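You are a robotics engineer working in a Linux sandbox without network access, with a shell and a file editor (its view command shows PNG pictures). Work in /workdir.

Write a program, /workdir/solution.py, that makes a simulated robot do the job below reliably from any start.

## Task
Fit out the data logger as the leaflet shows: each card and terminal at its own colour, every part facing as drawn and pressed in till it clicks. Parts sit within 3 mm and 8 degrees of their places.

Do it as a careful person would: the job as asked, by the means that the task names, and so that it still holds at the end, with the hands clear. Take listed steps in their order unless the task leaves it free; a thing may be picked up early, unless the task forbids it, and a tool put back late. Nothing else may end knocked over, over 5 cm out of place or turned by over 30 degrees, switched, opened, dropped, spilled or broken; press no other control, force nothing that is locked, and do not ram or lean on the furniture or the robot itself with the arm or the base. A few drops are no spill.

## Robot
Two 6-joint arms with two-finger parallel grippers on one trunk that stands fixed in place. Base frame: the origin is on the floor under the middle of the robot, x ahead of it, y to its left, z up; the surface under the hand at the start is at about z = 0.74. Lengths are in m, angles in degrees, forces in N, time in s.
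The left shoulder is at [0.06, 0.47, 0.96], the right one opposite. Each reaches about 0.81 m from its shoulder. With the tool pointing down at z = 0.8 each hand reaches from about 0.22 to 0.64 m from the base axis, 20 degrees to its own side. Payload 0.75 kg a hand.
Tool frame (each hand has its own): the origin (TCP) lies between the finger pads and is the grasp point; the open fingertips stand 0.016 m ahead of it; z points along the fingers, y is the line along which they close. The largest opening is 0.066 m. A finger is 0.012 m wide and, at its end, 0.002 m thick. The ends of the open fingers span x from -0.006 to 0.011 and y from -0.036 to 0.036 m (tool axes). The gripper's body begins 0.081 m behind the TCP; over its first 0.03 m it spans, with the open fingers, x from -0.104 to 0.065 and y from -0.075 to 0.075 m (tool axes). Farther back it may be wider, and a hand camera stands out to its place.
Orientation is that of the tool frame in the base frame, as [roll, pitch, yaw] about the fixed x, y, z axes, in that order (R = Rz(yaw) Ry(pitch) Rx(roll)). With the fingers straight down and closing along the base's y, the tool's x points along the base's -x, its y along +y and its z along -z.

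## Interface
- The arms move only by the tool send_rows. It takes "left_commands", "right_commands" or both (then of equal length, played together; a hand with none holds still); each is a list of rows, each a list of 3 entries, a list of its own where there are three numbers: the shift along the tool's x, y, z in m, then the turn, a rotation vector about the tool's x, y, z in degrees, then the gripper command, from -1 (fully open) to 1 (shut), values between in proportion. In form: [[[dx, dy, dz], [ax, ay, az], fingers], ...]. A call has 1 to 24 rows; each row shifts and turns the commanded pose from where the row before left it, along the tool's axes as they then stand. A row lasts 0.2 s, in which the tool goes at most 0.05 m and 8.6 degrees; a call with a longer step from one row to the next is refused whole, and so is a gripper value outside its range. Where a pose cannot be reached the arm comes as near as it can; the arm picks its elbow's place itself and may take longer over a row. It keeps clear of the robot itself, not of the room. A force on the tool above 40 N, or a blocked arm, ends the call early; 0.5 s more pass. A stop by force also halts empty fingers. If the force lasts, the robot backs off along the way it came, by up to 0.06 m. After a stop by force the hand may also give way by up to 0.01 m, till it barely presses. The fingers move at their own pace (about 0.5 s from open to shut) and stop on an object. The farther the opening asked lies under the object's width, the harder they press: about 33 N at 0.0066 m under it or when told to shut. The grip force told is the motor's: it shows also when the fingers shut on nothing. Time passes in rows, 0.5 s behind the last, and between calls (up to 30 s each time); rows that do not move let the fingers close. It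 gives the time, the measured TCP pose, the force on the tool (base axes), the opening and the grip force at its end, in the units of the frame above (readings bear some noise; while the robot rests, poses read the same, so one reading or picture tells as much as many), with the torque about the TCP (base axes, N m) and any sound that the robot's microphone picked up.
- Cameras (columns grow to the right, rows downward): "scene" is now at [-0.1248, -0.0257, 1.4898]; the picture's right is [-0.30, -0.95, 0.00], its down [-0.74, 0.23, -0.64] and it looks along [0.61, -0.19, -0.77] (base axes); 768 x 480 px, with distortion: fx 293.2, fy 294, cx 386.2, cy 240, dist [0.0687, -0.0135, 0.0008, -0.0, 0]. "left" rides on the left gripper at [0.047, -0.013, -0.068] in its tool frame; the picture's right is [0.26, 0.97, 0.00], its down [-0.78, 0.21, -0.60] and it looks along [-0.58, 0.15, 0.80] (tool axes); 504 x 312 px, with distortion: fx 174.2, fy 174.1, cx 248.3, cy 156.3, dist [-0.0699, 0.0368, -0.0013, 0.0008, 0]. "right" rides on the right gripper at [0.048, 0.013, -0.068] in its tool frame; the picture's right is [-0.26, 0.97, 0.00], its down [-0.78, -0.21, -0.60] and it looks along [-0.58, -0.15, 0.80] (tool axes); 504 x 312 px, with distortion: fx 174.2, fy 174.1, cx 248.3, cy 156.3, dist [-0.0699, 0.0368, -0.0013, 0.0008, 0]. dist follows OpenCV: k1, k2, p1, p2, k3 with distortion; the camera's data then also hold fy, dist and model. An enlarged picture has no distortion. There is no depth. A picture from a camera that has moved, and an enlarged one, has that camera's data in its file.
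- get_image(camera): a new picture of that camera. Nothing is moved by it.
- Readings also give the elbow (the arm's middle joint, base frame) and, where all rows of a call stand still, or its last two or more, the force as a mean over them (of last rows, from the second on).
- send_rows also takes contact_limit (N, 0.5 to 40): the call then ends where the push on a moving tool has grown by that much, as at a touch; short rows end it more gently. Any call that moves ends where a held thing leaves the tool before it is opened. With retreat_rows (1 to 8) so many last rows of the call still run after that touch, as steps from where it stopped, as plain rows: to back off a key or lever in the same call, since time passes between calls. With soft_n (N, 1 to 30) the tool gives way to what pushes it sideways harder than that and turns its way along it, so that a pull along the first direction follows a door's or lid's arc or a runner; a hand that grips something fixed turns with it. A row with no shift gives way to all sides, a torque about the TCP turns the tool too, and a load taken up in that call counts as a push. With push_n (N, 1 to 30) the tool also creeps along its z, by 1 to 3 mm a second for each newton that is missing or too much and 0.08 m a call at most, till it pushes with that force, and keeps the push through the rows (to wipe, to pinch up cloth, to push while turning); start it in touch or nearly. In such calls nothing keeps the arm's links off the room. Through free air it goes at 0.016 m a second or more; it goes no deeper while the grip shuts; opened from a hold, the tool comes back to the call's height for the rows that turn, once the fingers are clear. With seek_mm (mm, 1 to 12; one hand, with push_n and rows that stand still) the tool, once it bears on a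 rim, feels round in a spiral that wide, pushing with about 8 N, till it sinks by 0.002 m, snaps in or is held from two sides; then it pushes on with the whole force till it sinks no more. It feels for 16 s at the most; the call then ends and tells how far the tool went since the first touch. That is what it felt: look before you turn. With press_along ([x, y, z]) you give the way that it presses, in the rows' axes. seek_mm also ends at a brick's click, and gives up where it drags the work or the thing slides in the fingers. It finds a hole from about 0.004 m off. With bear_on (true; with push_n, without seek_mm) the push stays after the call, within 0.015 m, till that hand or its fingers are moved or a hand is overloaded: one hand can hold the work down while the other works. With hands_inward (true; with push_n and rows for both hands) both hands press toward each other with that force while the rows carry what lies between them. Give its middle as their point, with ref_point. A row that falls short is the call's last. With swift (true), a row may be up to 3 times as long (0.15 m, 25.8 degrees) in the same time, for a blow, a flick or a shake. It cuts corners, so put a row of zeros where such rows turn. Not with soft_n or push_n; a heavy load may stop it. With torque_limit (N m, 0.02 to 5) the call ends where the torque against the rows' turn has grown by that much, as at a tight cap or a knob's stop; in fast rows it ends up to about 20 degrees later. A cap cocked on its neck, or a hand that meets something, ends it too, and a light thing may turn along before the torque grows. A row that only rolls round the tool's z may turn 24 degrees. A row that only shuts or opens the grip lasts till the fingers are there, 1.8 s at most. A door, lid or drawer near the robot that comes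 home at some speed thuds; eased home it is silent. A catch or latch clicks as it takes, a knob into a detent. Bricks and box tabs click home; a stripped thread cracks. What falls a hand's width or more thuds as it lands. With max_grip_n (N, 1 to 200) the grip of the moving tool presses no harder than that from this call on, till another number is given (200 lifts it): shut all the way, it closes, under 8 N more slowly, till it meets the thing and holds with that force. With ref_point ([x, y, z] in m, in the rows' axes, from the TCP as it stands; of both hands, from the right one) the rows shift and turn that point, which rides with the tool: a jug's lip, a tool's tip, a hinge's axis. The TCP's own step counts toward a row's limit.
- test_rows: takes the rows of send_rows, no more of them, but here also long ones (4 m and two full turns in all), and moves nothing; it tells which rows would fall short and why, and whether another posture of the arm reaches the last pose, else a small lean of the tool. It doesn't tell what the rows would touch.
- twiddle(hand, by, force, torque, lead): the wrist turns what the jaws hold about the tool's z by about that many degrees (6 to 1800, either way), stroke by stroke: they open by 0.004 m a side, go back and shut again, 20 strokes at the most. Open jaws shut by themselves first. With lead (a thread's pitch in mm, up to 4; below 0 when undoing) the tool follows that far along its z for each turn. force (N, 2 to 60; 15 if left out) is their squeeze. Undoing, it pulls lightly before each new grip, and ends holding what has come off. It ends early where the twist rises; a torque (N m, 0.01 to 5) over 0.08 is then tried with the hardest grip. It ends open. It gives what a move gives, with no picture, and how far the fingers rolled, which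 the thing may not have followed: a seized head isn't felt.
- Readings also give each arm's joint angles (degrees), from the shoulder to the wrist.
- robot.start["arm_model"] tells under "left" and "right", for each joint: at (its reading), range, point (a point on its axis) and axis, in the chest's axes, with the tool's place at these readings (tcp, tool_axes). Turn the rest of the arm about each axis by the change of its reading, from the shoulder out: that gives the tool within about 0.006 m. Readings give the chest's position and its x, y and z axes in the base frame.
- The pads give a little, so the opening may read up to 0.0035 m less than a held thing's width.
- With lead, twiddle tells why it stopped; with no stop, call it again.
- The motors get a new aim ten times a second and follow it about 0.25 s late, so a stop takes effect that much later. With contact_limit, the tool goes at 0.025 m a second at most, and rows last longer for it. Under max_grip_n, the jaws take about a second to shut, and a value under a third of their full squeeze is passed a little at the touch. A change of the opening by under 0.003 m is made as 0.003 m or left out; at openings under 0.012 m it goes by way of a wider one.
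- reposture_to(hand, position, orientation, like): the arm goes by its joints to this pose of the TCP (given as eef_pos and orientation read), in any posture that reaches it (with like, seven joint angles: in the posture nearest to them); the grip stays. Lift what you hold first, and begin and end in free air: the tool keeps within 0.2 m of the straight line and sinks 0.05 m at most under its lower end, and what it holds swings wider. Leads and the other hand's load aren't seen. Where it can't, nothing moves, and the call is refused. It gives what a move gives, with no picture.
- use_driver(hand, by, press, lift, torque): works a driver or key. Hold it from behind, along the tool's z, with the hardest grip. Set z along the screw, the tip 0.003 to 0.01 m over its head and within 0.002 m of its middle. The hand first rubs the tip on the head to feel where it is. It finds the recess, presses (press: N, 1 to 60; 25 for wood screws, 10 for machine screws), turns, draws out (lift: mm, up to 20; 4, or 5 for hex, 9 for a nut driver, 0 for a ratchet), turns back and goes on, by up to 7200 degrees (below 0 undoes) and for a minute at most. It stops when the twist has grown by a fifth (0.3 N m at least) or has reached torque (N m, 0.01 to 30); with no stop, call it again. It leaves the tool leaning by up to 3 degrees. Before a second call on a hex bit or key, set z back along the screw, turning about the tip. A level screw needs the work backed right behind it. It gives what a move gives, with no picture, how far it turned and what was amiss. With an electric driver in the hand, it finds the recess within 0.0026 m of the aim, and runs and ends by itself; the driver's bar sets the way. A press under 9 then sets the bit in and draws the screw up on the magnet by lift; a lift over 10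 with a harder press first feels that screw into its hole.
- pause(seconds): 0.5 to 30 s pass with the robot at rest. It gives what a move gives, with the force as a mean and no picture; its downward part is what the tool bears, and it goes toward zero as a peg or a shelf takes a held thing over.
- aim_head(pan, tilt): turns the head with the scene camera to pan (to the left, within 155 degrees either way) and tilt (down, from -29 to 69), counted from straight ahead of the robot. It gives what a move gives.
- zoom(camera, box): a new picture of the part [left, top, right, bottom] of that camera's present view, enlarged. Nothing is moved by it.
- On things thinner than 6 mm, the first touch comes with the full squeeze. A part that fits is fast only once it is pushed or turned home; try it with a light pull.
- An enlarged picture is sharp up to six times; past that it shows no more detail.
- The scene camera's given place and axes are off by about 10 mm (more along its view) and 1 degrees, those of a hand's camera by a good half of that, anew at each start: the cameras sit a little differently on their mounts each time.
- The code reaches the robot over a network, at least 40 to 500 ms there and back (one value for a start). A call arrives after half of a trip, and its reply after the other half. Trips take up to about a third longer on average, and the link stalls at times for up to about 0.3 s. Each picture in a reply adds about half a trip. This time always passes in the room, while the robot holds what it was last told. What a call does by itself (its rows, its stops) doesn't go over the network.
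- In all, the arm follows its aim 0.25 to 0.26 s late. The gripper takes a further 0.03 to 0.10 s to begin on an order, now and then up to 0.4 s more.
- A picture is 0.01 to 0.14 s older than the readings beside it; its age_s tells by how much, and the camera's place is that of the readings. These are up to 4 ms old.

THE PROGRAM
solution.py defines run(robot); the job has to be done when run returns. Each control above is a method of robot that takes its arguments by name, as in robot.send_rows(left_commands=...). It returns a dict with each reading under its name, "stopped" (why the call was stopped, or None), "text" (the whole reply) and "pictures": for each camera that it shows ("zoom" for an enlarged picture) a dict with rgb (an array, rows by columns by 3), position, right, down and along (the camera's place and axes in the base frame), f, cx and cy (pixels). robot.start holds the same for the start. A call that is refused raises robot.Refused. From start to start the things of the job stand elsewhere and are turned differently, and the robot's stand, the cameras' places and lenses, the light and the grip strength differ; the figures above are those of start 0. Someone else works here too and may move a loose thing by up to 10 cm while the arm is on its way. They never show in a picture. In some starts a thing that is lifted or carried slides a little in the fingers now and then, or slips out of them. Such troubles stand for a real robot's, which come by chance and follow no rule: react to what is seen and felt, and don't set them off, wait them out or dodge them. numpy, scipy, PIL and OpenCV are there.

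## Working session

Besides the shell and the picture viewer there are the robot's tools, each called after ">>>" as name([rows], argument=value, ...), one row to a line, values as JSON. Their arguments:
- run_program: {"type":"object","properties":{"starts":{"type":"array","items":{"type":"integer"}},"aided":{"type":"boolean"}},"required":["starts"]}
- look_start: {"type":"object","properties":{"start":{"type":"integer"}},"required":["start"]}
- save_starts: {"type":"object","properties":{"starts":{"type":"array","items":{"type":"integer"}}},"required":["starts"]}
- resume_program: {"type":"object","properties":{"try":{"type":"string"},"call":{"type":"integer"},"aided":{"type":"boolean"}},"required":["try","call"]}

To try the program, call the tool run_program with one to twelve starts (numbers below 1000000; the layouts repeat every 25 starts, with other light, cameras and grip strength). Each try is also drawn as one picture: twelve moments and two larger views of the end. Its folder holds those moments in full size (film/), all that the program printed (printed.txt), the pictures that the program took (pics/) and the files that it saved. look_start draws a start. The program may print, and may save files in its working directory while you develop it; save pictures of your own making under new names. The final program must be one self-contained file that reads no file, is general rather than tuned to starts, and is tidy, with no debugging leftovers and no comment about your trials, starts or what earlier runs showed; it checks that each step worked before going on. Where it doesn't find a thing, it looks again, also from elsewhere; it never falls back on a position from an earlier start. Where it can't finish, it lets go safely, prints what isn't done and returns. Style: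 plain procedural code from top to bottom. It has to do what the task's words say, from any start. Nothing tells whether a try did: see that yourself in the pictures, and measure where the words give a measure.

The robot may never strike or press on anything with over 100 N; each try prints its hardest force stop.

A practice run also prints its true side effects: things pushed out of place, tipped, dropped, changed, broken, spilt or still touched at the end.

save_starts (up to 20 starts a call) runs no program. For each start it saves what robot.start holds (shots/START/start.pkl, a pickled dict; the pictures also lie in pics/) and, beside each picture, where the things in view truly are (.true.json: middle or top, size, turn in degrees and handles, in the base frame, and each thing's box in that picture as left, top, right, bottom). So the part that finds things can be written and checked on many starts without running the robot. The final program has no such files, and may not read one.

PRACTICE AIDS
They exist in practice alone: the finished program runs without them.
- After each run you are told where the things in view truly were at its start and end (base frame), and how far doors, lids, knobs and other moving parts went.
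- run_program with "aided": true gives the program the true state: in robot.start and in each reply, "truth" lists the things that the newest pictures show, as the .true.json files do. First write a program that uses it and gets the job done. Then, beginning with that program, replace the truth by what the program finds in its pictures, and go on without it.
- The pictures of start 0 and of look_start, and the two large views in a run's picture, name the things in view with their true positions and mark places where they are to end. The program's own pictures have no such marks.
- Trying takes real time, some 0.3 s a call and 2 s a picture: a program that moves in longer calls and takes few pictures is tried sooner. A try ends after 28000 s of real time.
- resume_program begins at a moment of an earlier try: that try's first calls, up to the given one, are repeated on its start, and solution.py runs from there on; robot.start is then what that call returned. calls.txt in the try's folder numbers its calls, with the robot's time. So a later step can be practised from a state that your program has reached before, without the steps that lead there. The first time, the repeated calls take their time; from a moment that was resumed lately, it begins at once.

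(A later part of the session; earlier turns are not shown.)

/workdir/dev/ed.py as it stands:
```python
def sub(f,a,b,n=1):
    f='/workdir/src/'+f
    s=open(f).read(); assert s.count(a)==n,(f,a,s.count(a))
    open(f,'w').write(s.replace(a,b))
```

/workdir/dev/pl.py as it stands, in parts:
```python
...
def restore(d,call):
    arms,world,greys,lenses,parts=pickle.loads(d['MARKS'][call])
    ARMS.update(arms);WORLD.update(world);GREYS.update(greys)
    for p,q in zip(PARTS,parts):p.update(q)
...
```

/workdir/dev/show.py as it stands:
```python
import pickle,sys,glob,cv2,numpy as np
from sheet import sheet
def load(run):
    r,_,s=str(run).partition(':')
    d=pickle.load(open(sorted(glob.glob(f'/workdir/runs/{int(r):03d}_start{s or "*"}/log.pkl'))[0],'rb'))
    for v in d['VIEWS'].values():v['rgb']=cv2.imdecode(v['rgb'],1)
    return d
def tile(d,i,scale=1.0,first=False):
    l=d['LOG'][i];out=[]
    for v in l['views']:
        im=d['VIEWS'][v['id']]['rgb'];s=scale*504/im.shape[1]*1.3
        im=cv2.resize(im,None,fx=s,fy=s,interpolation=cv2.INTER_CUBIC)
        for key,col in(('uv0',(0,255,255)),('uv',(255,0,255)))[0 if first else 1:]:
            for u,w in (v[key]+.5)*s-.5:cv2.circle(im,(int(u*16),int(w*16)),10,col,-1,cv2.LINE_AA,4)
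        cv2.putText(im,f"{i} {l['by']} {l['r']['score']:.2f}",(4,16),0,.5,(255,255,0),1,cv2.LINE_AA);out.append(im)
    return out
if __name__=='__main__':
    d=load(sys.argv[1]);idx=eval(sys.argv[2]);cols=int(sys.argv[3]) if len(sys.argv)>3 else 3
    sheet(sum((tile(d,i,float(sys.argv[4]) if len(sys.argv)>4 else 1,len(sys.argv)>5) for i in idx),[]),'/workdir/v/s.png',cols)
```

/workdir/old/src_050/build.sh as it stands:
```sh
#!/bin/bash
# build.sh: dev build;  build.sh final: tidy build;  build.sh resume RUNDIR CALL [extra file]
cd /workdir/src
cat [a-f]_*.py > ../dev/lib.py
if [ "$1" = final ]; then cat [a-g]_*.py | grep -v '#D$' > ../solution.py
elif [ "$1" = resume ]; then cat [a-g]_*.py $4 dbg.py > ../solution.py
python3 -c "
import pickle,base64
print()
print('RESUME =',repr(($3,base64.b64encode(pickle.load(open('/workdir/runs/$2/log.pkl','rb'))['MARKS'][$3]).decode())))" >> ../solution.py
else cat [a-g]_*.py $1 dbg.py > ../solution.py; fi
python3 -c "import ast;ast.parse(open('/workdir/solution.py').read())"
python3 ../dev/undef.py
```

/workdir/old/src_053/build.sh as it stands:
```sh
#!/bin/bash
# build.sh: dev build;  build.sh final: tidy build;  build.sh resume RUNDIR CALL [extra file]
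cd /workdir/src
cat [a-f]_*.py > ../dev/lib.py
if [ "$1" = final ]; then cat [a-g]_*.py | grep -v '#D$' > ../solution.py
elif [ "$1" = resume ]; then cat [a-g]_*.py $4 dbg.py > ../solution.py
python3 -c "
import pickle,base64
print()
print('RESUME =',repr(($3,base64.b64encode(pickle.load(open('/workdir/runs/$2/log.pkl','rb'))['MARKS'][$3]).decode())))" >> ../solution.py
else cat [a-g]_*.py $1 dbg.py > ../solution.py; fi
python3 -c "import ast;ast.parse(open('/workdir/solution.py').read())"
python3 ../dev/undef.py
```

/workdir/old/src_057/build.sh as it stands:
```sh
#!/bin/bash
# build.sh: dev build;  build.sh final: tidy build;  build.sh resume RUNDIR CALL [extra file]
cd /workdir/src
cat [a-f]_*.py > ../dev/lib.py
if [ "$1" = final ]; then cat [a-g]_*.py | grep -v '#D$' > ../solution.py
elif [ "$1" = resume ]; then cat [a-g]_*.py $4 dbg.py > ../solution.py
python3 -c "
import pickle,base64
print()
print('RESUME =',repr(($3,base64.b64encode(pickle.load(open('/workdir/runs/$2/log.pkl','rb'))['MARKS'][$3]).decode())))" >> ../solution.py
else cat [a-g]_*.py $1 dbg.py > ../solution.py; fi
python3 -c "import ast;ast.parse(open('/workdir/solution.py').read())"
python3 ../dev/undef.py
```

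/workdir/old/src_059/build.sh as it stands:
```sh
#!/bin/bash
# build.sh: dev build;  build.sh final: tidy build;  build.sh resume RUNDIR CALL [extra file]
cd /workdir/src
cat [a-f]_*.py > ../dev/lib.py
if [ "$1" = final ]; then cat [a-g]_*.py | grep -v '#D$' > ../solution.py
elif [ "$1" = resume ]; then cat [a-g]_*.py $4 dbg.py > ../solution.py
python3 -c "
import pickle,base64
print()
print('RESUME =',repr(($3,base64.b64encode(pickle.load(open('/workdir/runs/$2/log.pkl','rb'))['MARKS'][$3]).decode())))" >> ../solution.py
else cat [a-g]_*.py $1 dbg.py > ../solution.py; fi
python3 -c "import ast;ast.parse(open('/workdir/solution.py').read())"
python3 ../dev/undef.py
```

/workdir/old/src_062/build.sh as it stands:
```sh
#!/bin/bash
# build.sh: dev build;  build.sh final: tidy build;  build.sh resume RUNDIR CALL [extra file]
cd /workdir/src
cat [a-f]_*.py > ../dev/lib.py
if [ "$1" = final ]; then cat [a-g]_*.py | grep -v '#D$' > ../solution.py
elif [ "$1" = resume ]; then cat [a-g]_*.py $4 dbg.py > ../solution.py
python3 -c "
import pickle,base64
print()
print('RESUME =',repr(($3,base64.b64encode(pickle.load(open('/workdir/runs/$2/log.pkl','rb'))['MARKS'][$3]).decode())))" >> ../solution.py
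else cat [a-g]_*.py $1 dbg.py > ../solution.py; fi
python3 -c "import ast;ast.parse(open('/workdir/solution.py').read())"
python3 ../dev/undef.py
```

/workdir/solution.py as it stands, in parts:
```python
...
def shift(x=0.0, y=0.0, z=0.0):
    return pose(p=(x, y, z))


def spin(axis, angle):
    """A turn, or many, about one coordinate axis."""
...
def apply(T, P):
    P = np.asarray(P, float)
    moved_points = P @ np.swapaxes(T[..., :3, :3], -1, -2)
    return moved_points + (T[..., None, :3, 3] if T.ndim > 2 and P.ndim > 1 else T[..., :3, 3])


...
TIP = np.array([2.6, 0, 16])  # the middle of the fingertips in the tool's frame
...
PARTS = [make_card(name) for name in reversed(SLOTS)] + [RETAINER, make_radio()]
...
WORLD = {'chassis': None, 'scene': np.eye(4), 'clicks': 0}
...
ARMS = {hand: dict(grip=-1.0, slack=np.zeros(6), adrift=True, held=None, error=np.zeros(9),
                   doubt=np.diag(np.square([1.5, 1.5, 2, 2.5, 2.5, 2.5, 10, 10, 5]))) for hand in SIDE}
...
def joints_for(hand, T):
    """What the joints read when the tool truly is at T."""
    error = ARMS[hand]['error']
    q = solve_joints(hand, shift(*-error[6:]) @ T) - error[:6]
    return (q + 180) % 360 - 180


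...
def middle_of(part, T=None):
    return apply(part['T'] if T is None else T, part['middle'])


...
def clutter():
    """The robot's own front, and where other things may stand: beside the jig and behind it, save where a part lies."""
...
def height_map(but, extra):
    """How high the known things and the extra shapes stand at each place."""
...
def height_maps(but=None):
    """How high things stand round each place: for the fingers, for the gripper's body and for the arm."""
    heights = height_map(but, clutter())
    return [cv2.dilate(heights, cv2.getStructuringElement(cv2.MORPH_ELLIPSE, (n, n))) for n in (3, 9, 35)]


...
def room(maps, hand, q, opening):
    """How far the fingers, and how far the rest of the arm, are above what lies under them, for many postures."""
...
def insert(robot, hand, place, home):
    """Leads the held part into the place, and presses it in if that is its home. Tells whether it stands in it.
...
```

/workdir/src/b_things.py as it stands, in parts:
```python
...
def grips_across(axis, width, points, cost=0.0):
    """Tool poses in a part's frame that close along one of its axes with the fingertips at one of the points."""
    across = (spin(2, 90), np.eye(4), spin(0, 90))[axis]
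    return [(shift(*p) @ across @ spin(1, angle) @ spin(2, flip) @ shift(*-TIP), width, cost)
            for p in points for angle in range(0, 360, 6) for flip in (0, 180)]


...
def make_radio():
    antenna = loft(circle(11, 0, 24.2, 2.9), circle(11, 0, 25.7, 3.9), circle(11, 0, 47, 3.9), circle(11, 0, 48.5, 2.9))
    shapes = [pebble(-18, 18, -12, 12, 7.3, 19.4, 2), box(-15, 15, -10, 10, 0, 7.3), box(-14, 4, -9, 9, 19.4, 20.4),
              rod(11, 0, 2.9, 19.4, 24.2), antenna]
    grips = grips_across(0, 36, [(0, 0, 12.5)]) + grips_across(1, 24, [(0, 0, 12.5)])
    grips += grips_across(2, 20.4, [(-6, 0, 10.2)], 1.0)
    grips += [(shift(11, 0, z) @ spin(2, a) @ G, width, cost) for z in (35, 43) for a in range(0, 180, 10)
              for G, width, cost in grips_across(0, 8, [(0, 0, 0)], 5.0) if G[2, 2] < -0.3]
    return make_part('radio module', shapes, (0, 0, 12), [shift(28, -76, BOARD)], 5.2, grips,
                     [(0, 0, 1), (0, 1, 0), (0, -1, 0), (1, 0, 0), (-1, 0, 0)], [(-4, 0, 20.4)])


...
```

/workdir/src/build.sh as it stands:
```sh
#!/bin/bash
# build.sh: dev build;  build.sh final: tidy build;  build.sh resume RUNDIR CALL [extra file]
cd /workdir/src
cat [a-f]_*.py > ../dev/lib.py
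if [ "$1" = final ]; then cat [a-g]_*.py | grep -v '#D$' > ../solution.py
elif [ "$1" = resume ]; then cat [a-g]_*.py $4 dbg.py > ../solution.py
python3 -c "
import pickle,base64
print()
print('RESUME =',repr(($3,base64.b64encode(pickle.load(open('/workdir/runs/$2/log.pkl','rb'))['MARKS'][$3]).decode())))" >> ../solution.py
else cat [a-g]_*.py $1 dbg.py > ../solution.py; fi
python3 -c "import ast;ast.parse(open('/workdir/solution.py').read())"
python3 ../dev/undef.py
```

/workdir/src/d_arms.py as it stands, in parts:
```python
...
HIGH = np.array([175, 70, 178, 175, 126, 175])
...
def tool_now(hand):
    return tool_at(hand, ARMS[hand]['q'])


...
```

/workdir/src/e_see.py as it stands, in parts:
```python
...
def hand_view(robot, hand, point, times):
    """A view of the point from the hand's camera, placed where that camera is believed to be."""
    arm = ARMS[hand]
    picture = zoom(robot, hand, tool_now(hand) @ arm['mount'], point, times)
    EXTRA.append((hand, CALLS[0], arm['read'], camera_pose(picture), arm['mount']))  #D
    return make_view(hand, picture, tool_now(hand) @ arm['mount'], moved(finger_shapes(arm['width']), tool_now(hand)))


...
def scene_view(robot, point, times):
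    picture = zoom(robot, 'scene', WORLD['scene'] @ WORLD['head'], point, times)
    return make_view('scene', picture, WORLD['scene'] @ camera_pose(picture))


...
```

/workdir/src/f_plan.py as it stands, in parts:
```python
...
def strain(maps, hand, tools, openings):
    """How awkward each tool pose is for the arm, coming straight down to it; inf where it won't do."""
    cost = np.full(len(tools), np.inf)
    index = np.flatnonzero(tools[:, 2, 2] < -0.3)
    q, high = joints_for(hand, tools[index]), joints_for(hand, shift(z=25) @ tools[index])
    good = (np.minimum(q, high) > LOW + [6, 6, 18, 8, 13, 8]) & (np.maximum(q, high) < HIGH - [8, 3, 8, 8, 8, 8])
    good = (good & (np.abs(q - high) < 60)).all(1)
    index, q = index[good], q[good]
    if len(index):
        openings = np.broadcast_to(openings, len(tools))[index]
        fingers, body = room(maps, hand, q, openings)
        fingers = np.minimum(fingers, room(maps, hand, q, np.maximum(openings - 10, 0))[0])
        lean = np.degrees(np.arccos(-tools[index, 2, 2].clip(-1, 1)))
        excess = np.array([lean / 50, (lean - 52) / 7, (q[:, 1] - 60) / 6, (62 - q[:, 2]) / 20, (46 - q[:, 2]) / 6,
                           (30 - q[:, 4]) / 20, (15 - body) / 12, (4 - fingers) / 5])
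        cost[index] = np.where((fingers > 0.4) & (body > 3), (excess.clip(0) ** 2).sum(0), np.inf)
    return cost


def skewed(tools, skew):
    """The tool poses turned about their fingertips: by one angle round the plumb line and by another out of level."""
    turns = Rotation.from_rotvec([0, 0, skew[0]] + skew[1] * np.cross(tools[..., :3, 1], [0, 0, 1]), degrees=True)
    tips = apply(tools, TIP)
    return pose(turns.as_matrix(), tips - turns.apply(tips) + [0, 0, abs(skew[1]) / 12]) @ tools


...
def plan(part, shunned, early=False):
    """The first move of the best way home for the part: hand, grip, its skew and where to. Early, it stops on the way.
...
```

```bash
cd /workdir/dev; cat > an.py <<'E'
import sys,pickle,numpy as np
sys.path.insert(0,'/workdir/dev');sys.path.insert(0,'/workdir')
from solution import *
from pl import restore
def state(s,run=62,call=30):
    d=pickle.load(open('/workdir/runs/%03d_start%d/log.pkl'%(run,s),'rb'));restore(d,call);return d
if __name__=='__main__':
  R=PARTS[5]
  H,L,Ro=np.meshgrid(np.arange(10,65,2.5),np.arange(35,70,1.5),np.arange(-60,1,5),indexing='ij')
  H,L,Ro=H.ravel(),L.ravel(),Ro.ravel()
  for s in (128,153,178,203):
    state(s);print(s,'err',ARMS['right']['error'].round(1),'radio in chassis',apply(inv(WORLD['chassis']),middle_of(R)).round(1),'ideal-arm place',(middle_of(R)-ARMS['right']['error'][6:]).round(1))
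    maps=height_maps(R);raw=height_map(R,clutter())
    for z,deep in((43,0),(43,4),(43,8),(38,4),(33,4)):
      tools=shift(*apply(R['T'],(11,0,z)))@spin(2,H)@spin(1,180-L)@spin(2,180-Ro)@shift(*-TIP+[0,0,deep])
      q=joints_for('right',tools);hi=joints_for('right',shift(z=25)@tools)
      f,b=room(maps,'right',q,26)
      tilt=np.degrees(np.arcsin(np.abs(tools[:,2,1])))
      out=[]
      for q2,q3,bb in((67,30,3),(69,25,3),(69,25,-3)):
        ok=(q[:,1]<q2)&(hi[:,1]<q2)&(hi[:,2]>q3)&(b>bb)&(f>0.4)&(q[:,4]>13)&(hi[:,4]>13)
        if ok.any():
          k=np.flatnonzero(ok)[tilt[ok].argmin()];out.append('n%d tilt %.0f H%.0f L%.0f q%s'%(ok.sum(),tilt[k],H[k],L[k],q[k].round()[1:]))
        else: out.append('-')
      print('  ',z,deep,' | '.join(out))
E
python3 an.py; python3 -c "
import pickle
s=pickle.load(open('/workdir/shots/3/start.pkl','rb'));print([j['range'] for j in s['arm_model']['right']['joints']] if 'joints' in s['arm_model']['right'] else s['arm_model']['right'])" | cut -c1-600
```

```text
128 err [ 0.1  0.2 -0.3 -5.1 -1.1 -0.6 -9.  -1.  -3.9] radio in chassis [140.5 -27.6   4.2] ideal-arm place [695.7 -89.3 756.1]
   43 0 n5 tilt 42 H42 L50 q[  67.   42.   31.   25. -153.] | n66 tilt 15 H45 L48 q[ 68.  39.  32.  30. 165.] | n225 tilt 11 H40 L47 q[ 68.  39.  21.  29. 174.]
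   43 4 - | n5 tilt 40 H48 L52 q[  69.   39.   42.   28. -171.] | n51 tilt 11 H42 L48 q[ 69.  38.  28.  29. 166.]
   43 8 - | - | -
   38 4 - | - | n1 tilt 44 H48 L53 q[  69.   41.   47.   26. -171.]
   33 4 - | - | -
153 err [  1.3   0.3  -0.6  -5.   -0.6  -0.6 -11.7   6.8  -3.6] radio in chassis [140.4 -27.6   4.3] ideal-arm place [687.2 -78.4 755.9]
   43 0 n30 tilt 23 H48 L52 q[ 67.  44.  42.  25. 164.] | n136 tilt 14 H45 L47 q[ 68.  38.  28.  31. 170.] | n367 tilt 0 H35 L44 q[ 69.  35.   9.  33. 175.]
   43 4 - | n26 tilt 15 H45 L48 q[ 69.  38.  30.  29. 168.] | n107 tilt 11 H42 L47 q[ 69.  37.  23.  30. 171.]
   43 8 - | - | n6 tilt 20 H48 L53 q[ 69.  41.  45.  25. 157.]
   38 4 - | - | n13 tilt 27 H50 L53 q[ 69.  41.  49.  26. 161.]
   33 4 - | - | -
178 err [ 0.4  0.6 -0.9 -5.1 -0.6 -0.5 -5.6  6.6 -3.9] radio in chassis [140.3 -27.6   4.3] ideal-arm place [695.  -85.6 756.2]
   43 0 n7 tilt 24 H48 L53 q[ 67.  44.  47.  25. 159.] | n62 tilt 19 H48 L50 q[ 68.  39.  38.  29. 163.] | n211 tilt 11 H42 L47 q[ 69.  37.  25.  31. 169.]
   43 4 - | n4 tilt 41 H48 L53 q[  68.   41.   45.   26. -174.] | n47 tilt 15 H45 L50 q[ 69.  38.  34.  28. 164.]
   43 8 - | - | -
   38 4 - | - | n2 tilt 41 H48 L53 q[  69.   41.   46.   25. -175.]
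   33 4 - | - | -
203 err [-0.   0.5 -0.8 -4.3 -0.9 -0.7 -2.1  3.4 -3.2] radio in chassis [140.7 -27.7   4.1] ideal-arm place [696.5 -89.4 755.4]
   43 0 n9 tilt 37 H45 L52 q[  67.   43.   39.   25. -172.] | n82 tilt 18 H45 L48 q[ 68.  38.  31.  30. 170.] | n247 tilt 7 H42 L47 q[ 69.  37.  25.  31. 163.]
   43 4 - | n4 tilt 41 H48 L53 q[  68.   41.   45.   26. -175.] | n54 tilt 15 H45 L50 q[ 69.  38.  34.  28. 163.]
   43 8 - | - | -
   38 4 - | - | n2 tilt 40 H45 L52 q[  69.   40.   38.   25. -166.]
   33 4 - | - | -
{'at': [29.85, 5.01, 0.0, 95.12, 0.17, 80.83, 29.68], 'range': [[-175.0, 175.0], [-104.0, 70.0], [0.0, 0.0], [2.0, 178.0], [-175.0, 175.0], [-105.0, 126.0], [-175.0, 175.0]], 'point': [[0.06, -0.47, -0.048], [0.06, -0.47, 0.0], [0.06, -0.47, 0.0], [0.1342, -0.4274, 0.2937], [0.305, -0.3295, 0.2585], [0.3903, -0.2805, 0.2409], [0.3887, -0.2811, 0.1362]], 'axis': [[0.0, 0.0, 1.0], [-0.4977, 0.8674, 0.0], [0.0, 0.0, 0.0], [-0.4977, 0.8674, 0.0], [0.8539, 0.4899, -0.1758], [-0.4972, 0.8676, 0.0029], [-0.0159, -0.0058, -0.9999]], 'slides': [False, False, False, False, False, False, False], 'tcp': [
```

```bash
cd /workdir/src; sed -n '/^-- call 30/,/^-- call 64/p' ../runs/062_start178/printed.txt | grep sink | cut -c1-140 | tail -12; PYTHONPATH=../dev python3 - <<'E'
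from ed import sub
sub('f_plan.py',"< HIGH - [8, 3, 8, 8, 8, 8])","< HIGH - [8, 1, 8, 8, 8, 8])")
sub('f_plan.py','''        excess = np.array([lean / 50, (lean - 52) / 7, (q[:, 1] - 60) / 6, (62 - q[:, 2]) / 20, (46 - q[:, 2]) / 6,
                           (30 - q[:, 4]) / 20, (15 - body) / 12, (4 - fingers) / 5])
        cost[index] = np.where((fingers > 0.4) & (body > 3),''','''        excess = np.array([lean / 50, (lean - 52) / 7, (q[:, 1] - 60) / 6, q[:, 1] - 66.5, (62 - q[:, 2]) / 20,
                           (46 - q[:, 2]) / 6, (30 - q[:, 4]) / 20, (15 - body) / 12, (3 - body) / 2, (4 - fingers) / 5])
        cost[index] = np.where((fingers > 0.4) & (body > -3),''')
sub('b_things.py','''    grips += [(shift(11, 0, z) @ spin(2, a) @ G, width, cost) for z in (35, 43) for a in range(0, 180, 10)
              for G, width, cost in grips_across(0, 8, [(0, 0, 0)], 5.0) if G[2, 2] < -0.3]''','''    for z, deep, cost in ((36, 5, 4), (42, 5, 5), (42, 2.5, 25), (43, 0, 70)):  # the very tips squeeze the antenna out
        grips += [(shift(11, 0, z) @ spin(2, a) @ G @ shift(z=deep), width, cost) for a in range(0, 180, 10)
                  for G, width, _ in grips_across(0, 8, [(0, 0, 0)]) if G[2, 2] < -0.3]''')
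E
./build.sh; cd ../dev; cat > an2.py <<'E'
from an import *
import time
R=PARTS[5]
for s in (128,153,178,203):
    state(s);t=time.time();st=plan(R,[],True)
    if st:
        h,g,sk,pl=st;tool=skewed(R['T']@R['grips'][g],sk);q=joints_for(h,tool)
        print('   ',s,'t',round(time.time()-t),'cost',R['costs'][g],sk,'q',q.round(1),'hi',joints_for(h,shift(z=40)@tool).round(),'room',np.round(room(height_maps(R),h,q[None],26),1).ravel())
E
python3 an2.py | cut -c1-200
```

```text
    sink [2.1 4.4] [1.9 0.8 4.4] [-0.5  1.2  0.4] [-2.6 -0.5  2.4] [-0.1 -0.6 -0.5  0.3  0.  -0.2]
    sink [1.5 1.7] [0.7 1.3 1.7] [-0.7  1.3  0.9] [-5.9 -1.8  2.4] [-0.2 -0.7 -0.3  0.3  0.2 -0.1]
    sink [ 1.3 -1.6] [-1.1  0.7 -1.6] [-0.8  1.5  1.1] [-1.1 -0.5  1.4] [-0.3 -0.7 -0.8 -0.4  0.4  0.7]
    sink [1.1 0.6] [-0.5 -0.9  0.6] [-0.9  1.6  1. ] [-5.8 -2.8  2.9] [-0.  -0.6 -0.9 -0.   0.   0.4]
    sink [1.4 0.7] [ 1.  -1.   0.7] [-0.9  1.6  0.7] [-8.5 -2.9  3.1] [ 0.  -0.7 -0.3  1.2 -0.3 -0.9]
    sink [1.3 1.4] [1.3 0.  1.4] [-0.7  1.4  0.9] [-1.5 -0.1  1.8] [ 0.1 -0.8 -0.1  0.7 -0.3 -0.4]
    sink [1.3 1.5] [1.2 0.5 1.5] [-0.6  1.3  1. ] [2.5 1.6 0.9] [-0.1 -0.9 -0.1  0.3  0.  -0. ]
    sink [ 0.6 -0.4] [-0.5  0.4 -0.4] [-0.8  1.8  1.2] [-2.3 -0.6  0.5] [-0.1 -0.8 -0.3  0.7 -0.  -0.4]
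    sink [0.8 0.4] [-0.2  0.8  0.4] [-0.5  1.6  1.2] [0.8 1.2 0.3] [-0.1 -0.7 -0.4  0.  -0.1  0.2]
    sink [ 0.4 -0.1] [ 0.1  0.4 -0.1] [-0.5  1.6  1.2] [0.3 0.6 2.1] [-0.1 -0.8 -0.3 -0.1 -0.2  0.3]
    sink [0.7 0.1] [0.4 0.5 0.1] [-0.4  1.5  1.1] [2.3 0.4 1.1] [-0.1 -0.8 -0.3 -0.5 -0.1  0.6]
    sink [ 1.1 -2.7] [-1.1 -0.2 -2.7] [-0.4  1.6  1.3] [3.1 2.5 0.4] [-0.1 -0.7 -0.9 -1.8  0.1  1.9]
unused globals ['make_card', 'make_terminal']
  plan radio module 28.1 19.1 (15, -20) [ 340. -150.  740.]
    right tips [12. -4. 39.] closing [-1. -0.  0.] along [ 0.72  0.17 -0.67] [ 0.25  0.7  -0.67] x up 0.74
    128 t 10 cost 5.0 (15, -20) q [ 27.8  67.5  43.5  44.1  22.5 158.3] hi [ 28.  63.  45.  39.  25. 163.] room [32.  -0.9]
  plan radio module 28.5 19.5 (0, -10) [330. -60. 740.]
    right tips [13. -3. 39.] closing [-1. -0.  0.] along [ 0.6   0.43 -0.67] [ 0.    0.74 -0.67] x up 0.74
    153 t 10 cost 5.0 (0, -10) q [ 28.4  68.8  38.2  28.7  28.3 163.4] hi [ 28.  64.  39.  26.  31. 166.] room [33.6 -0.1]
  plan radio module 34.3 25.2 (0, -32) [330. -60. 740.]
    right tips [12. -3. 39.] closing [-1. -0.  0.] along [ 0.68  0.3  -0.67] [-0.25  0.7  -0.67] x up 0.74
    178 t 10 cost 5.0 (0, -32) q [ 26.4  68.4  42.2  54.2  25.1 161. ] hi [ 26.  64.  44.  49.  27. 166.] room [29.2 -2. ]
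  plan radio module 34.0 25.0 (0, -32) [330. -60. 740.]
    right tips [12. -3. 39.] closing [-1. -0.  0.] along [ 0.68  0.29 -0.67] [-0.25  0.7  -0.67] x up 0.74
    203 t 10 cost 5.0 (0, -32) q [ 26.7  68.1  43.1  54.1  24.4 160.8] hi [ 27.  63.  45.  49.  26. 166.] room [28.9 -2.4]
```

```bash
cd /workdir/src; cat > x5.py <<'E'


# dev: only brings forward what lies behind the chassis, with pictures at the grip
_set_fingers = set_fingers
SHOTS = []
def shoot(robot, hand):
    a = hand_view(robot, hand, apply(tool_now(hand), TIP), 3.0)['rgb']
    b = scene_view(robot, apply(tool_now(hand), TIP), 12)['rgb']
    SHOTS.append(np.vstack([cv2.resize(a, (400, 248)), cv2.resize(b, (400, 250))]))
    cv2.imwrite('grip.png', np.hstack(SHOTS)[..., ::-1])
def set_fingers(robot, hand, opening):
    if opening == 0 and tool_now(hand)[2, 3] < 812:
        print('  q', ARMS[hand]['q'].round(1))
        shoot(robot, hand)
        w = _set_fingers(robot, hand, opening)
        shoot(robot, hand)
        return w
    return _set_fingers(robot, hand, opening)
def fit_part(robot, part):
    pass
E
./build.sh x5.py
```

```text
unused globals ['make_card', 'make_terminal']
```

>>> run_program(starts=[128,178,203,228,253,278])

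```text
start 128: the program ran to its end; ended at 159 s after 97 calls; force stops 0; side effects: none; picture: runs/063_start128/film.png
truly, at the start (base frame, m): power card middle [0.543, 0.137, 0.785], turned -90.0 degrees; processor card middle [0.543, 0.217, 0.785], turned -90.0 degrees; input card middle [0.543, 0.097, 0.785], turned -90.0 degrees; memory card middle [0.543, 0.177, 0.785], turned -90.0 degrees; card retainer middle [0.597, -0.302, 0.753], turned -153.0 degrees; radio module middle [0.683, -0.072, 0.764], turned 4.0 degrees; two way terminal middle [0.453, -0.251, 0.754], turned 16.0 degrees; three way terminal middle [0.423, -0.215, 0.754], turned -102.0 degrees; four way terminal middle [0.43, -0.334, 0.754], turned -45.0 degrees; logger chassis middle [0.543, -0.045, 0.793], turned -90.0 degrees; logger assembly jig middle [0.535, -0.045, 0.755], turned -90.0 degrees; red work t-shirt middle [0.527, -0.512, 0.784], its own corners (two of the hem, then the upper outer ends) [[0.434, -0.52, 0.743], [0.537, -0.494, 0.742], [0.446, -0.637, 0.752], [0.459, -0.453, 0.741]], the middle of its top edge [0.636, -0.543, 0.744], 12% lying open
truly, at the end (base frame, m): power card middle [0.543, 0.137, 0.785], turned -90.0 degrees; processor card middle [0.543, 0.217, 0.785], turned -90.0 degrees; input card middle [0.543, 0.097, 0.785], turned -90.0 degrees; memory card middle [0.543, 0.177, 0.785], turned -90.0 degrees; card retainer middle [0.597, -0.302, 0.753], turned -153.0 degrees; radio module middle [0.34, -0.142, 0.765], turned 42.0 degrees; two way terminal middle [0.453, -0.251, 0.754], turned 16.0 degrees; three way terminal middle [0.423, -0.215, 0.754], turned -102.0 degrees; four way terminal middle [0.43, -0.334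, 0.754], turned -45.0 degrees; red work t-shirt middle [0.527, -0.512, 0.784], its own corners (two of the hem, then the upper outer ends) [[0.434, -0.52, 0.743], [0.537, -0.494, 0.742], [0.446, -0.637, 0.752], [0.459, -0.453, 0.741]], the middle of its top edge [0.636, -0.543, 0.744], 12% lying open
                                                                                                                                                                                                                                                                                                                                                                                                                                                                                                                                                                                                                                                                                                                                                                                                                                                                                                                                                                                                                                                                                                                                                                                                                                                                                                                                                                                                                                                                                                                                                                                                                                                                                                                                                                                                                                                                                                                                                                                                                                                                                                                                                                                 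                                                                                                                                                                                                              .
cpu 61 pictures 31 calls 97 not done ['memory card', 'input card', 'processor card', 'power card', 'card retainer', 'radio module', 'two way terminal', 'three way terminal', 'four way terminal']

start 178: the program ran to its end; ended at 146 s after 95 calls; force stops 0; side effects: none; picture: runs/063_start178/film.png
truly, at the start (base frame, m): power card middle [0.543, 0.137, 0.785], turned -90.0 degrees; processor card middle [0.543, 0.217, 0.785], turned -90.0 degrees; input card middle [0.543, 0.097, 0.785], turned -90.0 degrees; memory card middle [0.543, 0.177, 0.785], turned -90.0 degrees; card retainer middle [0.597, -0.302, 0.753], turned -153.0 degrees; radio module middle [0.683, -0.072, 0.764], turned 4.0 degrees; two way terminal middle [0.453, -0.251, 0.754], turned 16.0 degrees; three way terminal middle [0.423, -0.215, 0.754], turned -102.0 degrees; four way terminal middle [0.43, -0.334, 0.754], turned -45.0 degrees; red work t-shirt middle [0.527, -0.512, 0.784], its own corners (two of the hem, then the upper outer ends) [[0.433, -0.52, 0.743], [0.537, -0.494, 0.742], [0.446, -0.637, 0.752], [0.459, -0.453, 0.741]], the middle of its top edge [0.636, -0.544, 0.744], 12% lying open; logger chassis middle [0.543, -0.045, 0.793], turned -90.0 degrees; logger assembly jig middle [0.535, -0.045, 0.755], turned -90.0 degrees; yellow bench cloth middle [0.738, 0.645, 0.764], its own corners [[0.802, 0.673, 0.742], [0.807, 0.585, 0.761], [0.679, 0.571, 0.754], [0.803, 0.756, 0.741]], 17% lying open
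truly, at the end (base frame, m): power card middle [0.543, 0.137, 0.785], turned -90.0 degrees; processor card middle [0.543, 0.217, 0.785], turned -90.0 degrees; input card middle [0.543, 0.097, 0.785], turned -90.0 degrees; memory card middle [0.543, 0.177, 0.785], turned -90.0 degrees; card retainer middle [0.597, -0.302, 0.753], turned -153.0 degrees; radio module middle [0.334, -0.155, 0.765], turned -127.0 degrees; two way terminal middle [0.453, -0.251, 0.754], turned 16.0 degrees; three way terminal middle [0.423, -0.215, 0.754], turned -102.0 degrees; four way terminal middle [0.43, -0.334, 0.754], turned -45.0 degrees; red work t-shirt middle [0.527, -0.512, 0.784], its own corners (two of the hem, then the upper outer ends) [[0.433, -0.52, 0.743], [0.537, -0.494, 0.742], [0.446, -0.637, 0.752], [0.459, -0.453, 0.741]], the middle of its top edge [0.636, -0.544, 0.744], 12% lying open
                                                                                                                                                                                                                                                                                                                                                                                                                                                                                                                                                                                                                                                                                                                                                                                                                                                                                                                                                                                                                                                                                                                                                                                                                                                                                                                                                                                                                                                                                                                                                  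                                                                                                                                                                                                                                                                                                                                                                                                                                                                                                                                                                                                                                                                                                                                                                                                                                             .
cpu 64 pictures 34 calls 95 not done ['memory card', 'input card', 'processor card', 'power card', 'card retainer', 'radio module', 'two way terminal', 'three way terminal', 'four way terminal']

start 203: the program ran to its end; ended at 140 s after 85 calls; force stops 0; side effects: none; picture: runs/063_start203/film.png
truly, at the start (base frame, m): power card middle [0.543, 0.137, 0.785], turned -90.0 degrees; processor card middle [0.543, 0.217, 0.785], turned -90.0 degrees; input card middle [0.543, 0.097, 0.785], turned -90.0 degrees; memory card middle [0.543, 0.177, 0.785], turned -90.0 degrees; card retainer middle [0.597, -0.302, 0.753], turned -153.0 degrees; radio module middle [0.683, -0.072, 0.764], turned 4.0 degrees; two way terminal middle [0.453, -0.251, 0.754], turned 16.0 degrees; three way terminal middle [0.423, -0.215, 0.754], turned -102.0 degrees; four way terminal middle [0.43, -0.334, 0.754], turned -45.0 degrees; logger chassis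 middle [0.543, -0.045, 0.793], turned -90.0 degrees; logger assembly jig middle [0.535, -0.045, 0.755], turned -90.0 degrees; red work t-shirt middle [0.527, -0.512, 0.784], its own corners (two of the hem, then the upper outer ends) [[0.434, -0.52, 0.743], [0.537, -0.494, 0.742], [0.446, -0.637, 0.752], [0.459, -0.453, 0.741]], the middle of its top edge [0.636, -0.543, 0.744], 12% lying open
truly, at the end (base frame, m): power card middle [0.543, 0.137, 0.785], turned -90.0 degrees; processor card middle [0.543, 0.217, 0.785], turned -90.0 degrees; input card middle [0.543, 0.097, 0.785], turned -90.0 degrees; memory card middle [0.543, 0.177, 0.785], turned -90.0 degrees; card retainer middle [0.597, -0.302, 0.753], turned -153.0 degrees; radio module middle [0.319, -0.056, 0.765], turned 84.0 degrees; two way terminal middle [0.453, -0.251, 0.754], turned 16.0 degrees; three way terminal middle [0.423, -0.215, 0.754], turned -102.0 degrees; four way terminal middle [0.43, -0.334, 0.754], turned -45.0 degrees; red work t-shirt middle [0.527, -0.512, 0.784], its own corners (two of the hem, then the upper outer ends) [[0.434, -0.52, 0.743], [0.537, -0.494, 0.742], [0.446, -0.637, 0.752], [0.459, -0.453, 0.741]], the middle of its top edge [0.636, -0.543, 0.744], 12% lying open
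                                                                                                                                                                                                                                                                                                                                                                                                                                                                                                                                                                                                                                                                                                                                                                                                                                                                                                                                                                                                                                                                                                                                                                                                                                                                                                                                                                                                                                                                                                                                                                                                                                                                                                                                                                                                                                                                                                                                                                                                                                                                                                                                                                                                                                                                                                                                                                                               .
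cpu 59 pictures 31 calls 85 not done ['memory card', 'input card', 'processor card', 'power card', 'card retainer', 'radio module', 'two way terminal', 'three way terminal', 'four way terminal']

start 228: the program ran to its end; ended at 184 s after 102 calls; force stops 0; side effects: none; picture: runs/063_start228/film.png
truly, at the start (base frame, m): power card middle [0.543, 0.137, 0.785], turned -90.0 degrees; processor card middle [0.543, 0.217, 0.785], turned -90.0 degrees; input card middle [0.543, 0.097, 0.785], turned -90.0 degrees; memory card middle [0.543, 0.177, 0.785], turned -90.0 degrees; card retainer middle [0.597, -0.302, 0.753], turned -153.0 degrees; radio module middle [0.683, -0.072, 0.764], turned 4.0 degrees; two way terminal middle [0.453, -0.251, 0.754], turned 16.0 degrees; three way terminal middle [0.423, -0.215, 0.754], turned -102.0 degrees; four way terminal middle [0.43, -0.334, 0.754], turned -45.0 degrees; logger chassis middle [0.543, -0.045, 0.793], turned -90.0 degrees; logger assembly jig middle [0.535, -0.045, 0.755], turned -90.0 degrees; red work t-shirt middle [0.527, -0.512, 0.784], its own corners (two of the hem, then the upper outer ends) [[0.434, -0.52, 0.743], [0.537, -0.494, 0.742], [0.446, -0.637, 0.752], [0.459, -0.453, 0.741]], the middle of its top edge [0.636, -0.543, 0.744], 12% lying open
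truly, at the end (base frame, m): power card middle [0.543, 0.137, 0.785], turned -90.0 degrees; processor card middle [0.543, 0.217, 0.785], turned -90.0 degrees; input card middle [0.543, 0.097, 0.785], turned -90.0 degrees; memory card middle [0.543, 0.177, 0.785], turned -90.0 degrees; card retainer middle [0.597, -0.302, 0.753], turned -153.0 degrees; radio module middle [0.332, -0.149, 0.765], turned -129.0 degrees; two way terminal middle [0.453, -0.251, 0.754], turned 16.0 degrees; three way terminal middle [0.423, -0.215, 0.754], turned -102.0 degrees; four way terminal middle [0.43, -0.334, 0.754], turned -45.0 degrees; red work t-shirt middle [0.527, -0.512, 0.784], its own corners (two of the hem, then the upper outer ends) [[0.434, -0.52, 0.743], [0.537, -0.494, 0.742], [0.446, -0.637, 0.752], [0.459, -0.453, 0.741]], the middle of its top edge [0.636, -0.543, 0.744], 12% lying open
                                                                                                                                                                                                                                                                                                                                                                                                                                                                                                                                                                                                                                                                                                                                                                                                                                                                                                                                                                                                                                                                                                                                                                                                                                                                                                                                                                                                                                                                                                                                                  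                                                                                                                                                                                                                                                                                                                                                                                                                                                                                                                                                                                                                                                                                                                                                                                                                                            .
cpu 67 pictures 34 calls 102 not done ['memory card', 'input card', 'processor card', 'power card', 'card retainer', 'radio module', 'two way terminal', 'three way terminal', 'four way terminal']

start 253: the program ran to its end; ended at 136 s after 78 calls; force stops 0; side effects: none; picture: runs/063_start253/film.png
truly, at the start (base frame, m): power card middle [0.543, 0.137, 0.785], turned -90.0 degrees; processor card middle [0.543, 0.217, 0.785], turned -90.0 degrees; input card middle [0.543, 0.097, 0.785], turned -90.0 degrees; memory card middle [0.543, 0.177, 0.785], turned -90.0 degrees; card retainer middle [0.597, -0.302, 0.753], turned -153.0 degrees; radio module middle [0.683, -0.072, 0.764], turned 4.0 degrees; two way terminal middle [0.453, -0.251, 0.754], turned 16.0 degrees; three way terminal middle [0.423, -0.215, 0.754], turned -102.0 degrees; four way terminal middle [0.43, -0.334, 0.754], turned -45.0 degrees; red work t-shirt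 middle [0.527, -0.512, 0.784], its own corners (two of the hem, then the upper outer ends) [[0.433, -0.52, 0.743], [0.537, -0.494, 0.742], [0.446, -0.637, 0.752], [0.459, -0.453, 0.741]], the middle of its top edge [0.636, -0.544, 0.744], 12% lying open; logger chassis middle [0.543, -0.045, 0.793], turned -90.0 degrees; logger assembly jig middle [0.535, -0.045, 0.755], turned -90.0 degrees
truly, at the end (base frame, m): power card middle [0.543, 0.137, 0.785], turned -90.0 degrees; processor card middle [0.543, 0.217, 0.785], turned -90.0 degrees; input card middle [0.543, 0.097, 0.785], turned -90.0 degrees; memory card middle [0.543, 0.177, 0.785], turned -90.0 degrees; card retainer middle [0.597, -0.302, 0.753], turned -153.0 degrees; radio module middle [0.346, -0.053, 0.765], turned 60.0 degrees; two way terminal middle [0.453, -0.251, 0.754], turned 16.0 degrees; three way terminal middle [0.423, -0.215, 0.754], turned -102.0 degrees; four way terminal middle [0.43, -0.334, 0.754], turned -45.0 degrees; red work t-shirt middle [0.527, -0.512, 0.784], its own corners (two of the hem, then the upper outer ends) [[0.433, -0.52, 0.743], [0.537, -0.494, 0.742], [0.446, -0.637, 0.752], [0.459, -0.453, 0.741]], the middle of its top edge [0.636, -0.544, 0.744], 12% lying open
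                                                                                                                                                                                                                                                                                                                                                                                                                                                                                                                                                                                                                                                                                                                                                                                                                                                                                                                                                                                                                                                                                                                                                                                                                                                                                                                                                                                                                                                                                                                                                                                                                                                                                                                                                                                                                                                                                                                                                                                                                                                                                                                                                                                                                                                                                                                                                                                               .
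cpu 58 pictures 31 calls 78 not done ['memory card', 'input card', 'processor card', 'power card', 'card retainer', 'radio module', 'two way terminal', 'three way terminal', 'four way terminal']

start 278: the program ran to its end; ended at 154 s after 88 calls; force stops 0; side effects: none; picture: runs/063_start278/film.png
truly, at the start (base frame, m): power card middle [0.543, 0.137, 0.785], turned -90.0 degrees; processor card middle [0.543, 0.217, 0.785], turned -90.0 degrees; input card middle [0.543, 0.097, 0.785], turned -90.0 degrees; memory card middle [0.543, 0.177, 0.785], turned -90.0 degrees; card retainer middle [0.597, -0.302, 0.753], turned -153.0 degrees; radio module middle [0.683, -0.072, 0.764], turned 4.0 degrees; two way terminal middle [0.453, -0.251, 0.754], turned 16.0 degrees; three way terminal middle [0.423, -0.215, 0.754], turned -102.0 degrees; four way terminal middle [0.43, -0.334, 0.754], turned -45.0 degrees; logger chassis middle [0.543, -0.045, 0.793], turned -90.0 degrees; logger assembly jig middle [0.535, -0.045, 0.755], turned -90.0 degrees; red work t-shirt middle [0.527, -0.512, 0.784], its own corners (two of the hem, then the upper outer ends) [[0.434, -0.52, 0.743], [0.537, -0.494, 0.742], [0.446, -0.637, 0.752], [0.459, -0.453, 0.741]], the middle of its top edge [0.636, -0.543, 0.744], 12% lying open
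truly, at the end (base frame, m): power card middle [0.543, 0.137, 0.785], turned -90.0 degrees; processor card middle [0.543, 0.217, 0.785], turned -90.0 degrees; input card middle [0.543, 0.097, 0.785], turned -90.0 degrees; memory card middle [0.543, 0.177, 0.785], turned -90.0 degrees; card retainer middle [0.597, -0.302, 0.753], turned -153.0 degrees; radio module middle [0.345, -0.064, 0.765], turned 71.0 degrees; two way terminal middle [0.453, -0.251, 0.754], turned 16.0 degrees; three way terminal middle [0.423, -0.215, 0.754], turned -102.0 degrees; four way terminal middle [0.43, -0.334, 0.754], turned -45.0 degrees; red work t-shirt middle [0.527, -0.512, 0.784], its own corners (two of the hem, then the upper outer ends) [[0.434, -0.52, 0.743], [0.537, -0.494, 0.742], [0.446, -0.637, 0.752], [0.459, -0.453, 0.741]], the middle of its top edge [0.636, -0.543, 0.744], 12% lying open
                                                                                                                                                                                                                                                                                                                                                                                                                                                                                                                                                                                                                                                                                                                                                                                                                                                                                                                                                                                                                                                                                                                                                                                                                                                                                                                                                                                                                                                                                                                                                    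                                                                                                                                                                                                                                                                                                                                                                                                                                                                                                                                                                                                                                                                                                                                                                                                                                           .
cpu 57 pictures 31 calls 88 not done ['memory card', 'input card', 'processor card', 'power card', 'card retainer', 'radio module', 'two way terminal', 'three way terminal', 'four way terminal']
```

```bash
cd /workdir; for d in runs/063_*; do echo "=== $d"; sed -n '/^-- call/,/^== memory/p' $d/printed.txt | grep 'found\|plan\|at grip\|gripped\|width\|  q \|held\|CRASH' | cut -c1-110 | head -14; done; python3 - <<'E'
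import cv2,glob,numpy as np
ims=[cv2.imread(f)[:,:800] for f in sorted(glob.glob('/workdir/runs/063_*/grip.png'))]
ims+= [ims[0]*0]*(6-len(ims))
cv2.imwrite('/workdir/v/s.png',cv2.resize(np.vstack([np.hstack(ims[k:k+2]) for k in (0,2,4)]),None,fx=.85,fy=.85,interpolation=cv2.INTER_AREA))
E
```

```text
=== runs/063_start128
  found radio module 0.76 [687.  -90.3 752.1] [ 0.  0. 94.] False inf
  plan radio module 28.4 19.3 (15, -20) [ 340. -150.  740.]
  at grip [ 0.8  0.3 -1.2] [-0.4  1.2  0.4]
  q [ 27.2  67.4  43.4  45.3  23.3 156.5]
  gripped 6.4 of 8.0
 [111]  held [-0.3 -0.  -0.2  0.1  0.2  0.2] 0.14
 [112] [113]  held [-1.5 -0.1 -1.5  1.3  5.8  1.6] 0.23
 [114] [115]  held [  7.6   0.3  -1.1  -0.7 -21.4   0.7] 0.34
 [116]  held [-0.   0.   0.1 -0.1 -0.3 -0.1] 0.15
 [117] [118] [119] [120]  held [-0.2  0.6  2.9  0.7  0.3  0.7] 0.24
 [121] [122]  held [  4.5  -0.4   3.2  -1.5 -21.6   0.5] 0.36
  found radio module 0.74 [ 342.8 -156.2  752.1] [ -0.  -1. 131.] False inf
=== runs/063_start178
  found radio module 0.72 [689.4 -78.9 752.3] [ 0.  0. 94.] False inf
  plan radio module 31.5 22.3 (15, -32) [ 340. -150.  740.]
  at grip [-0.4 -0.6 -4.2] [-1.2  1.9  0.4]
  q [  28.3   67.8   40.1   29.2   27.5 -167.4]
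  gripped 6.4 of 8.0
 [106]  held [-0.1 -0.  -0.   0.  -0.2  0. ] 0.05
 [107] [108]  held [ 3.1 -0.3  1.  -0.9 -0.1  0.2] 0.28
 [109] [110]  held [ 4.   0.  -0.3 -0.2 -0.7  0.3] 0.27
 [111]  held [-0.  -0.  -0.  -0.  -0.1  0. ] 0.09
 [112]  held [ 0.1  0.  -0.1 -0.2 -0.4  0. ] 0.09
 [113]  held [ 0.   0.1  0.5  0.1 -0.7  0. ] 0.11
  found radio module 0.72 [ 339.9 -158.8  752.3] [  0.   0. -37.] False inf
=== runs/063_start203
  found radio module 0.75 [694.3 -86.  752.2] [ 0.  1. 93.] False inf
  plan radio module 28.3 19.3 (0, -32) [330. -60. 740.]
  at grip [0.9 0.9 1.1] [0.1 0.  0.1]
  q [ 26.1  67.2  45.1  60.2  23.6 153.5]
  gripped 10.5 of 8.0
 [114]  held [-0.1  0.1  0.  -0.  -0.1 -0.1] 0.31
 [115] [116]  held [ 0.2  0.6  2.   0.  -3.5  0.4] 0.61
 [117]  held [-0.1 -0.1 -0.1 -0.   0.1  0.1] 0.62
 [118]  held [-0.7 -0.3  1.  -0.6 -0.3  0.4] 0.64
  found radio module 0.79 [330.4 -61.  752.2] [  0.  -0. 173.] False inf
=== runs/063_start228
  found radio module 0.76 [691.7 -80.3 752. ] [ 0.  0. 94.] False inf
  plan radio module 32.3 22.9 (15, -32) [ 340. -150.  740.]
  at grip [-0.2 -0.7 -4.1] [-0.7  1.6  0.4]
  q [  28.4   67.8   40.7   29.4   26.4 -167.7]
  gripped 6.5 of 8.0
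 [120]  held [-0.1  0.  -0.1  0.  -0.1 -0.1] 0.03
 [121] [122]  held [ 3.5 -0.6  1.5 -0.6  0.6 -0.7] 0.23
 [123] [124]  held [ 3.8 -0.5  0.9 -0.2  0.4 -0.5] 0.21
 [125]  held [-0.1  0.  -0.   0.  -0.1  0. ] 0.08
 [126] [127]  held [ 0.2  1.6  2.3 -0.5  0.3 -2.7] 0.21
 [128] [129]  held [-3.6  1.   9.9 -0.9 -5.3 -1.7] 0.33
  found radio module 0.8 [ 340.5 -157.2  752.2] [ -0.   0. -39.] False inf
=== runs/063_start253
  found radio module 0.74 [669.7 -84.9 752.1] [ 0.  0. 93.] False inf
  plan radio module 25.3 16.3 (0, -10) [330. -60. 740.]
  at grip [-0.7  0.  -0.2] [-0.5  0.3  0.1]
  q [ 28.4  67.7  40.4  29.5  27.2 161.7]
  gripped 7.0 of 8.0
 [106]  held [-0.1 -0.  -0.1 -0.   0.2  0. ] 0.1
 [107] [108]  held [ 3.8 -0.4  2.7 -0.7 -2.  -0.8] 0.54
 [109] [110]  held [ 3.7 -0.5  3.  -0.2 -2.1 -1. ] 0.54
 [111]  held [-0.2  0.  -0.1  0.2 -0.5  0. ] 0.49
 [112]  held [-0.4  0.   0.1  0.2 -1.   0.5] 0.66
  found radio module 0.79 [331.9 -61.8 752.1] [ -0.   0. 149.] False inf
=== runs/063_start278
  found radio module 0.73 [672.3 -65.6 752.2] [ 0.  0. 94.] False inf
  plan radio module 26.3 17.3 (15, -20) [330. -60. 740.]
  at grip [ 1.  -0.1  2.6] [-0.1 -0.   0. ]
  q [ 27.6  66.5  45.1  44.8  21.3 156.1]
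  gripped 8.8 of 8.0
 [107]  held [-0.2  0.  -0.1  0.   0.4 -0.1] 0.22
 [108] [109]  held [  3.4   0.    1.2  -0.3 -10.2   2.5] 0.57
 [110] [111]  held [  3.5   0.1   0.9   0.2 -10.7   2.3] 0.56
 [112]  held [-0.   0.  -0.   0.1  0.1  0.1] 0.48
 [113]  held [ 0.   0.2 -0.1 -0.4  0.5 -0.3] 0.48
 [114] [115]  held [ 0.1  0.2  0.1 -0.6  1.8 -0.3] 0.5
  found radio module 0.75 [334.  -56.3 752.4] [ -0.  -1. 161.] False inf
```

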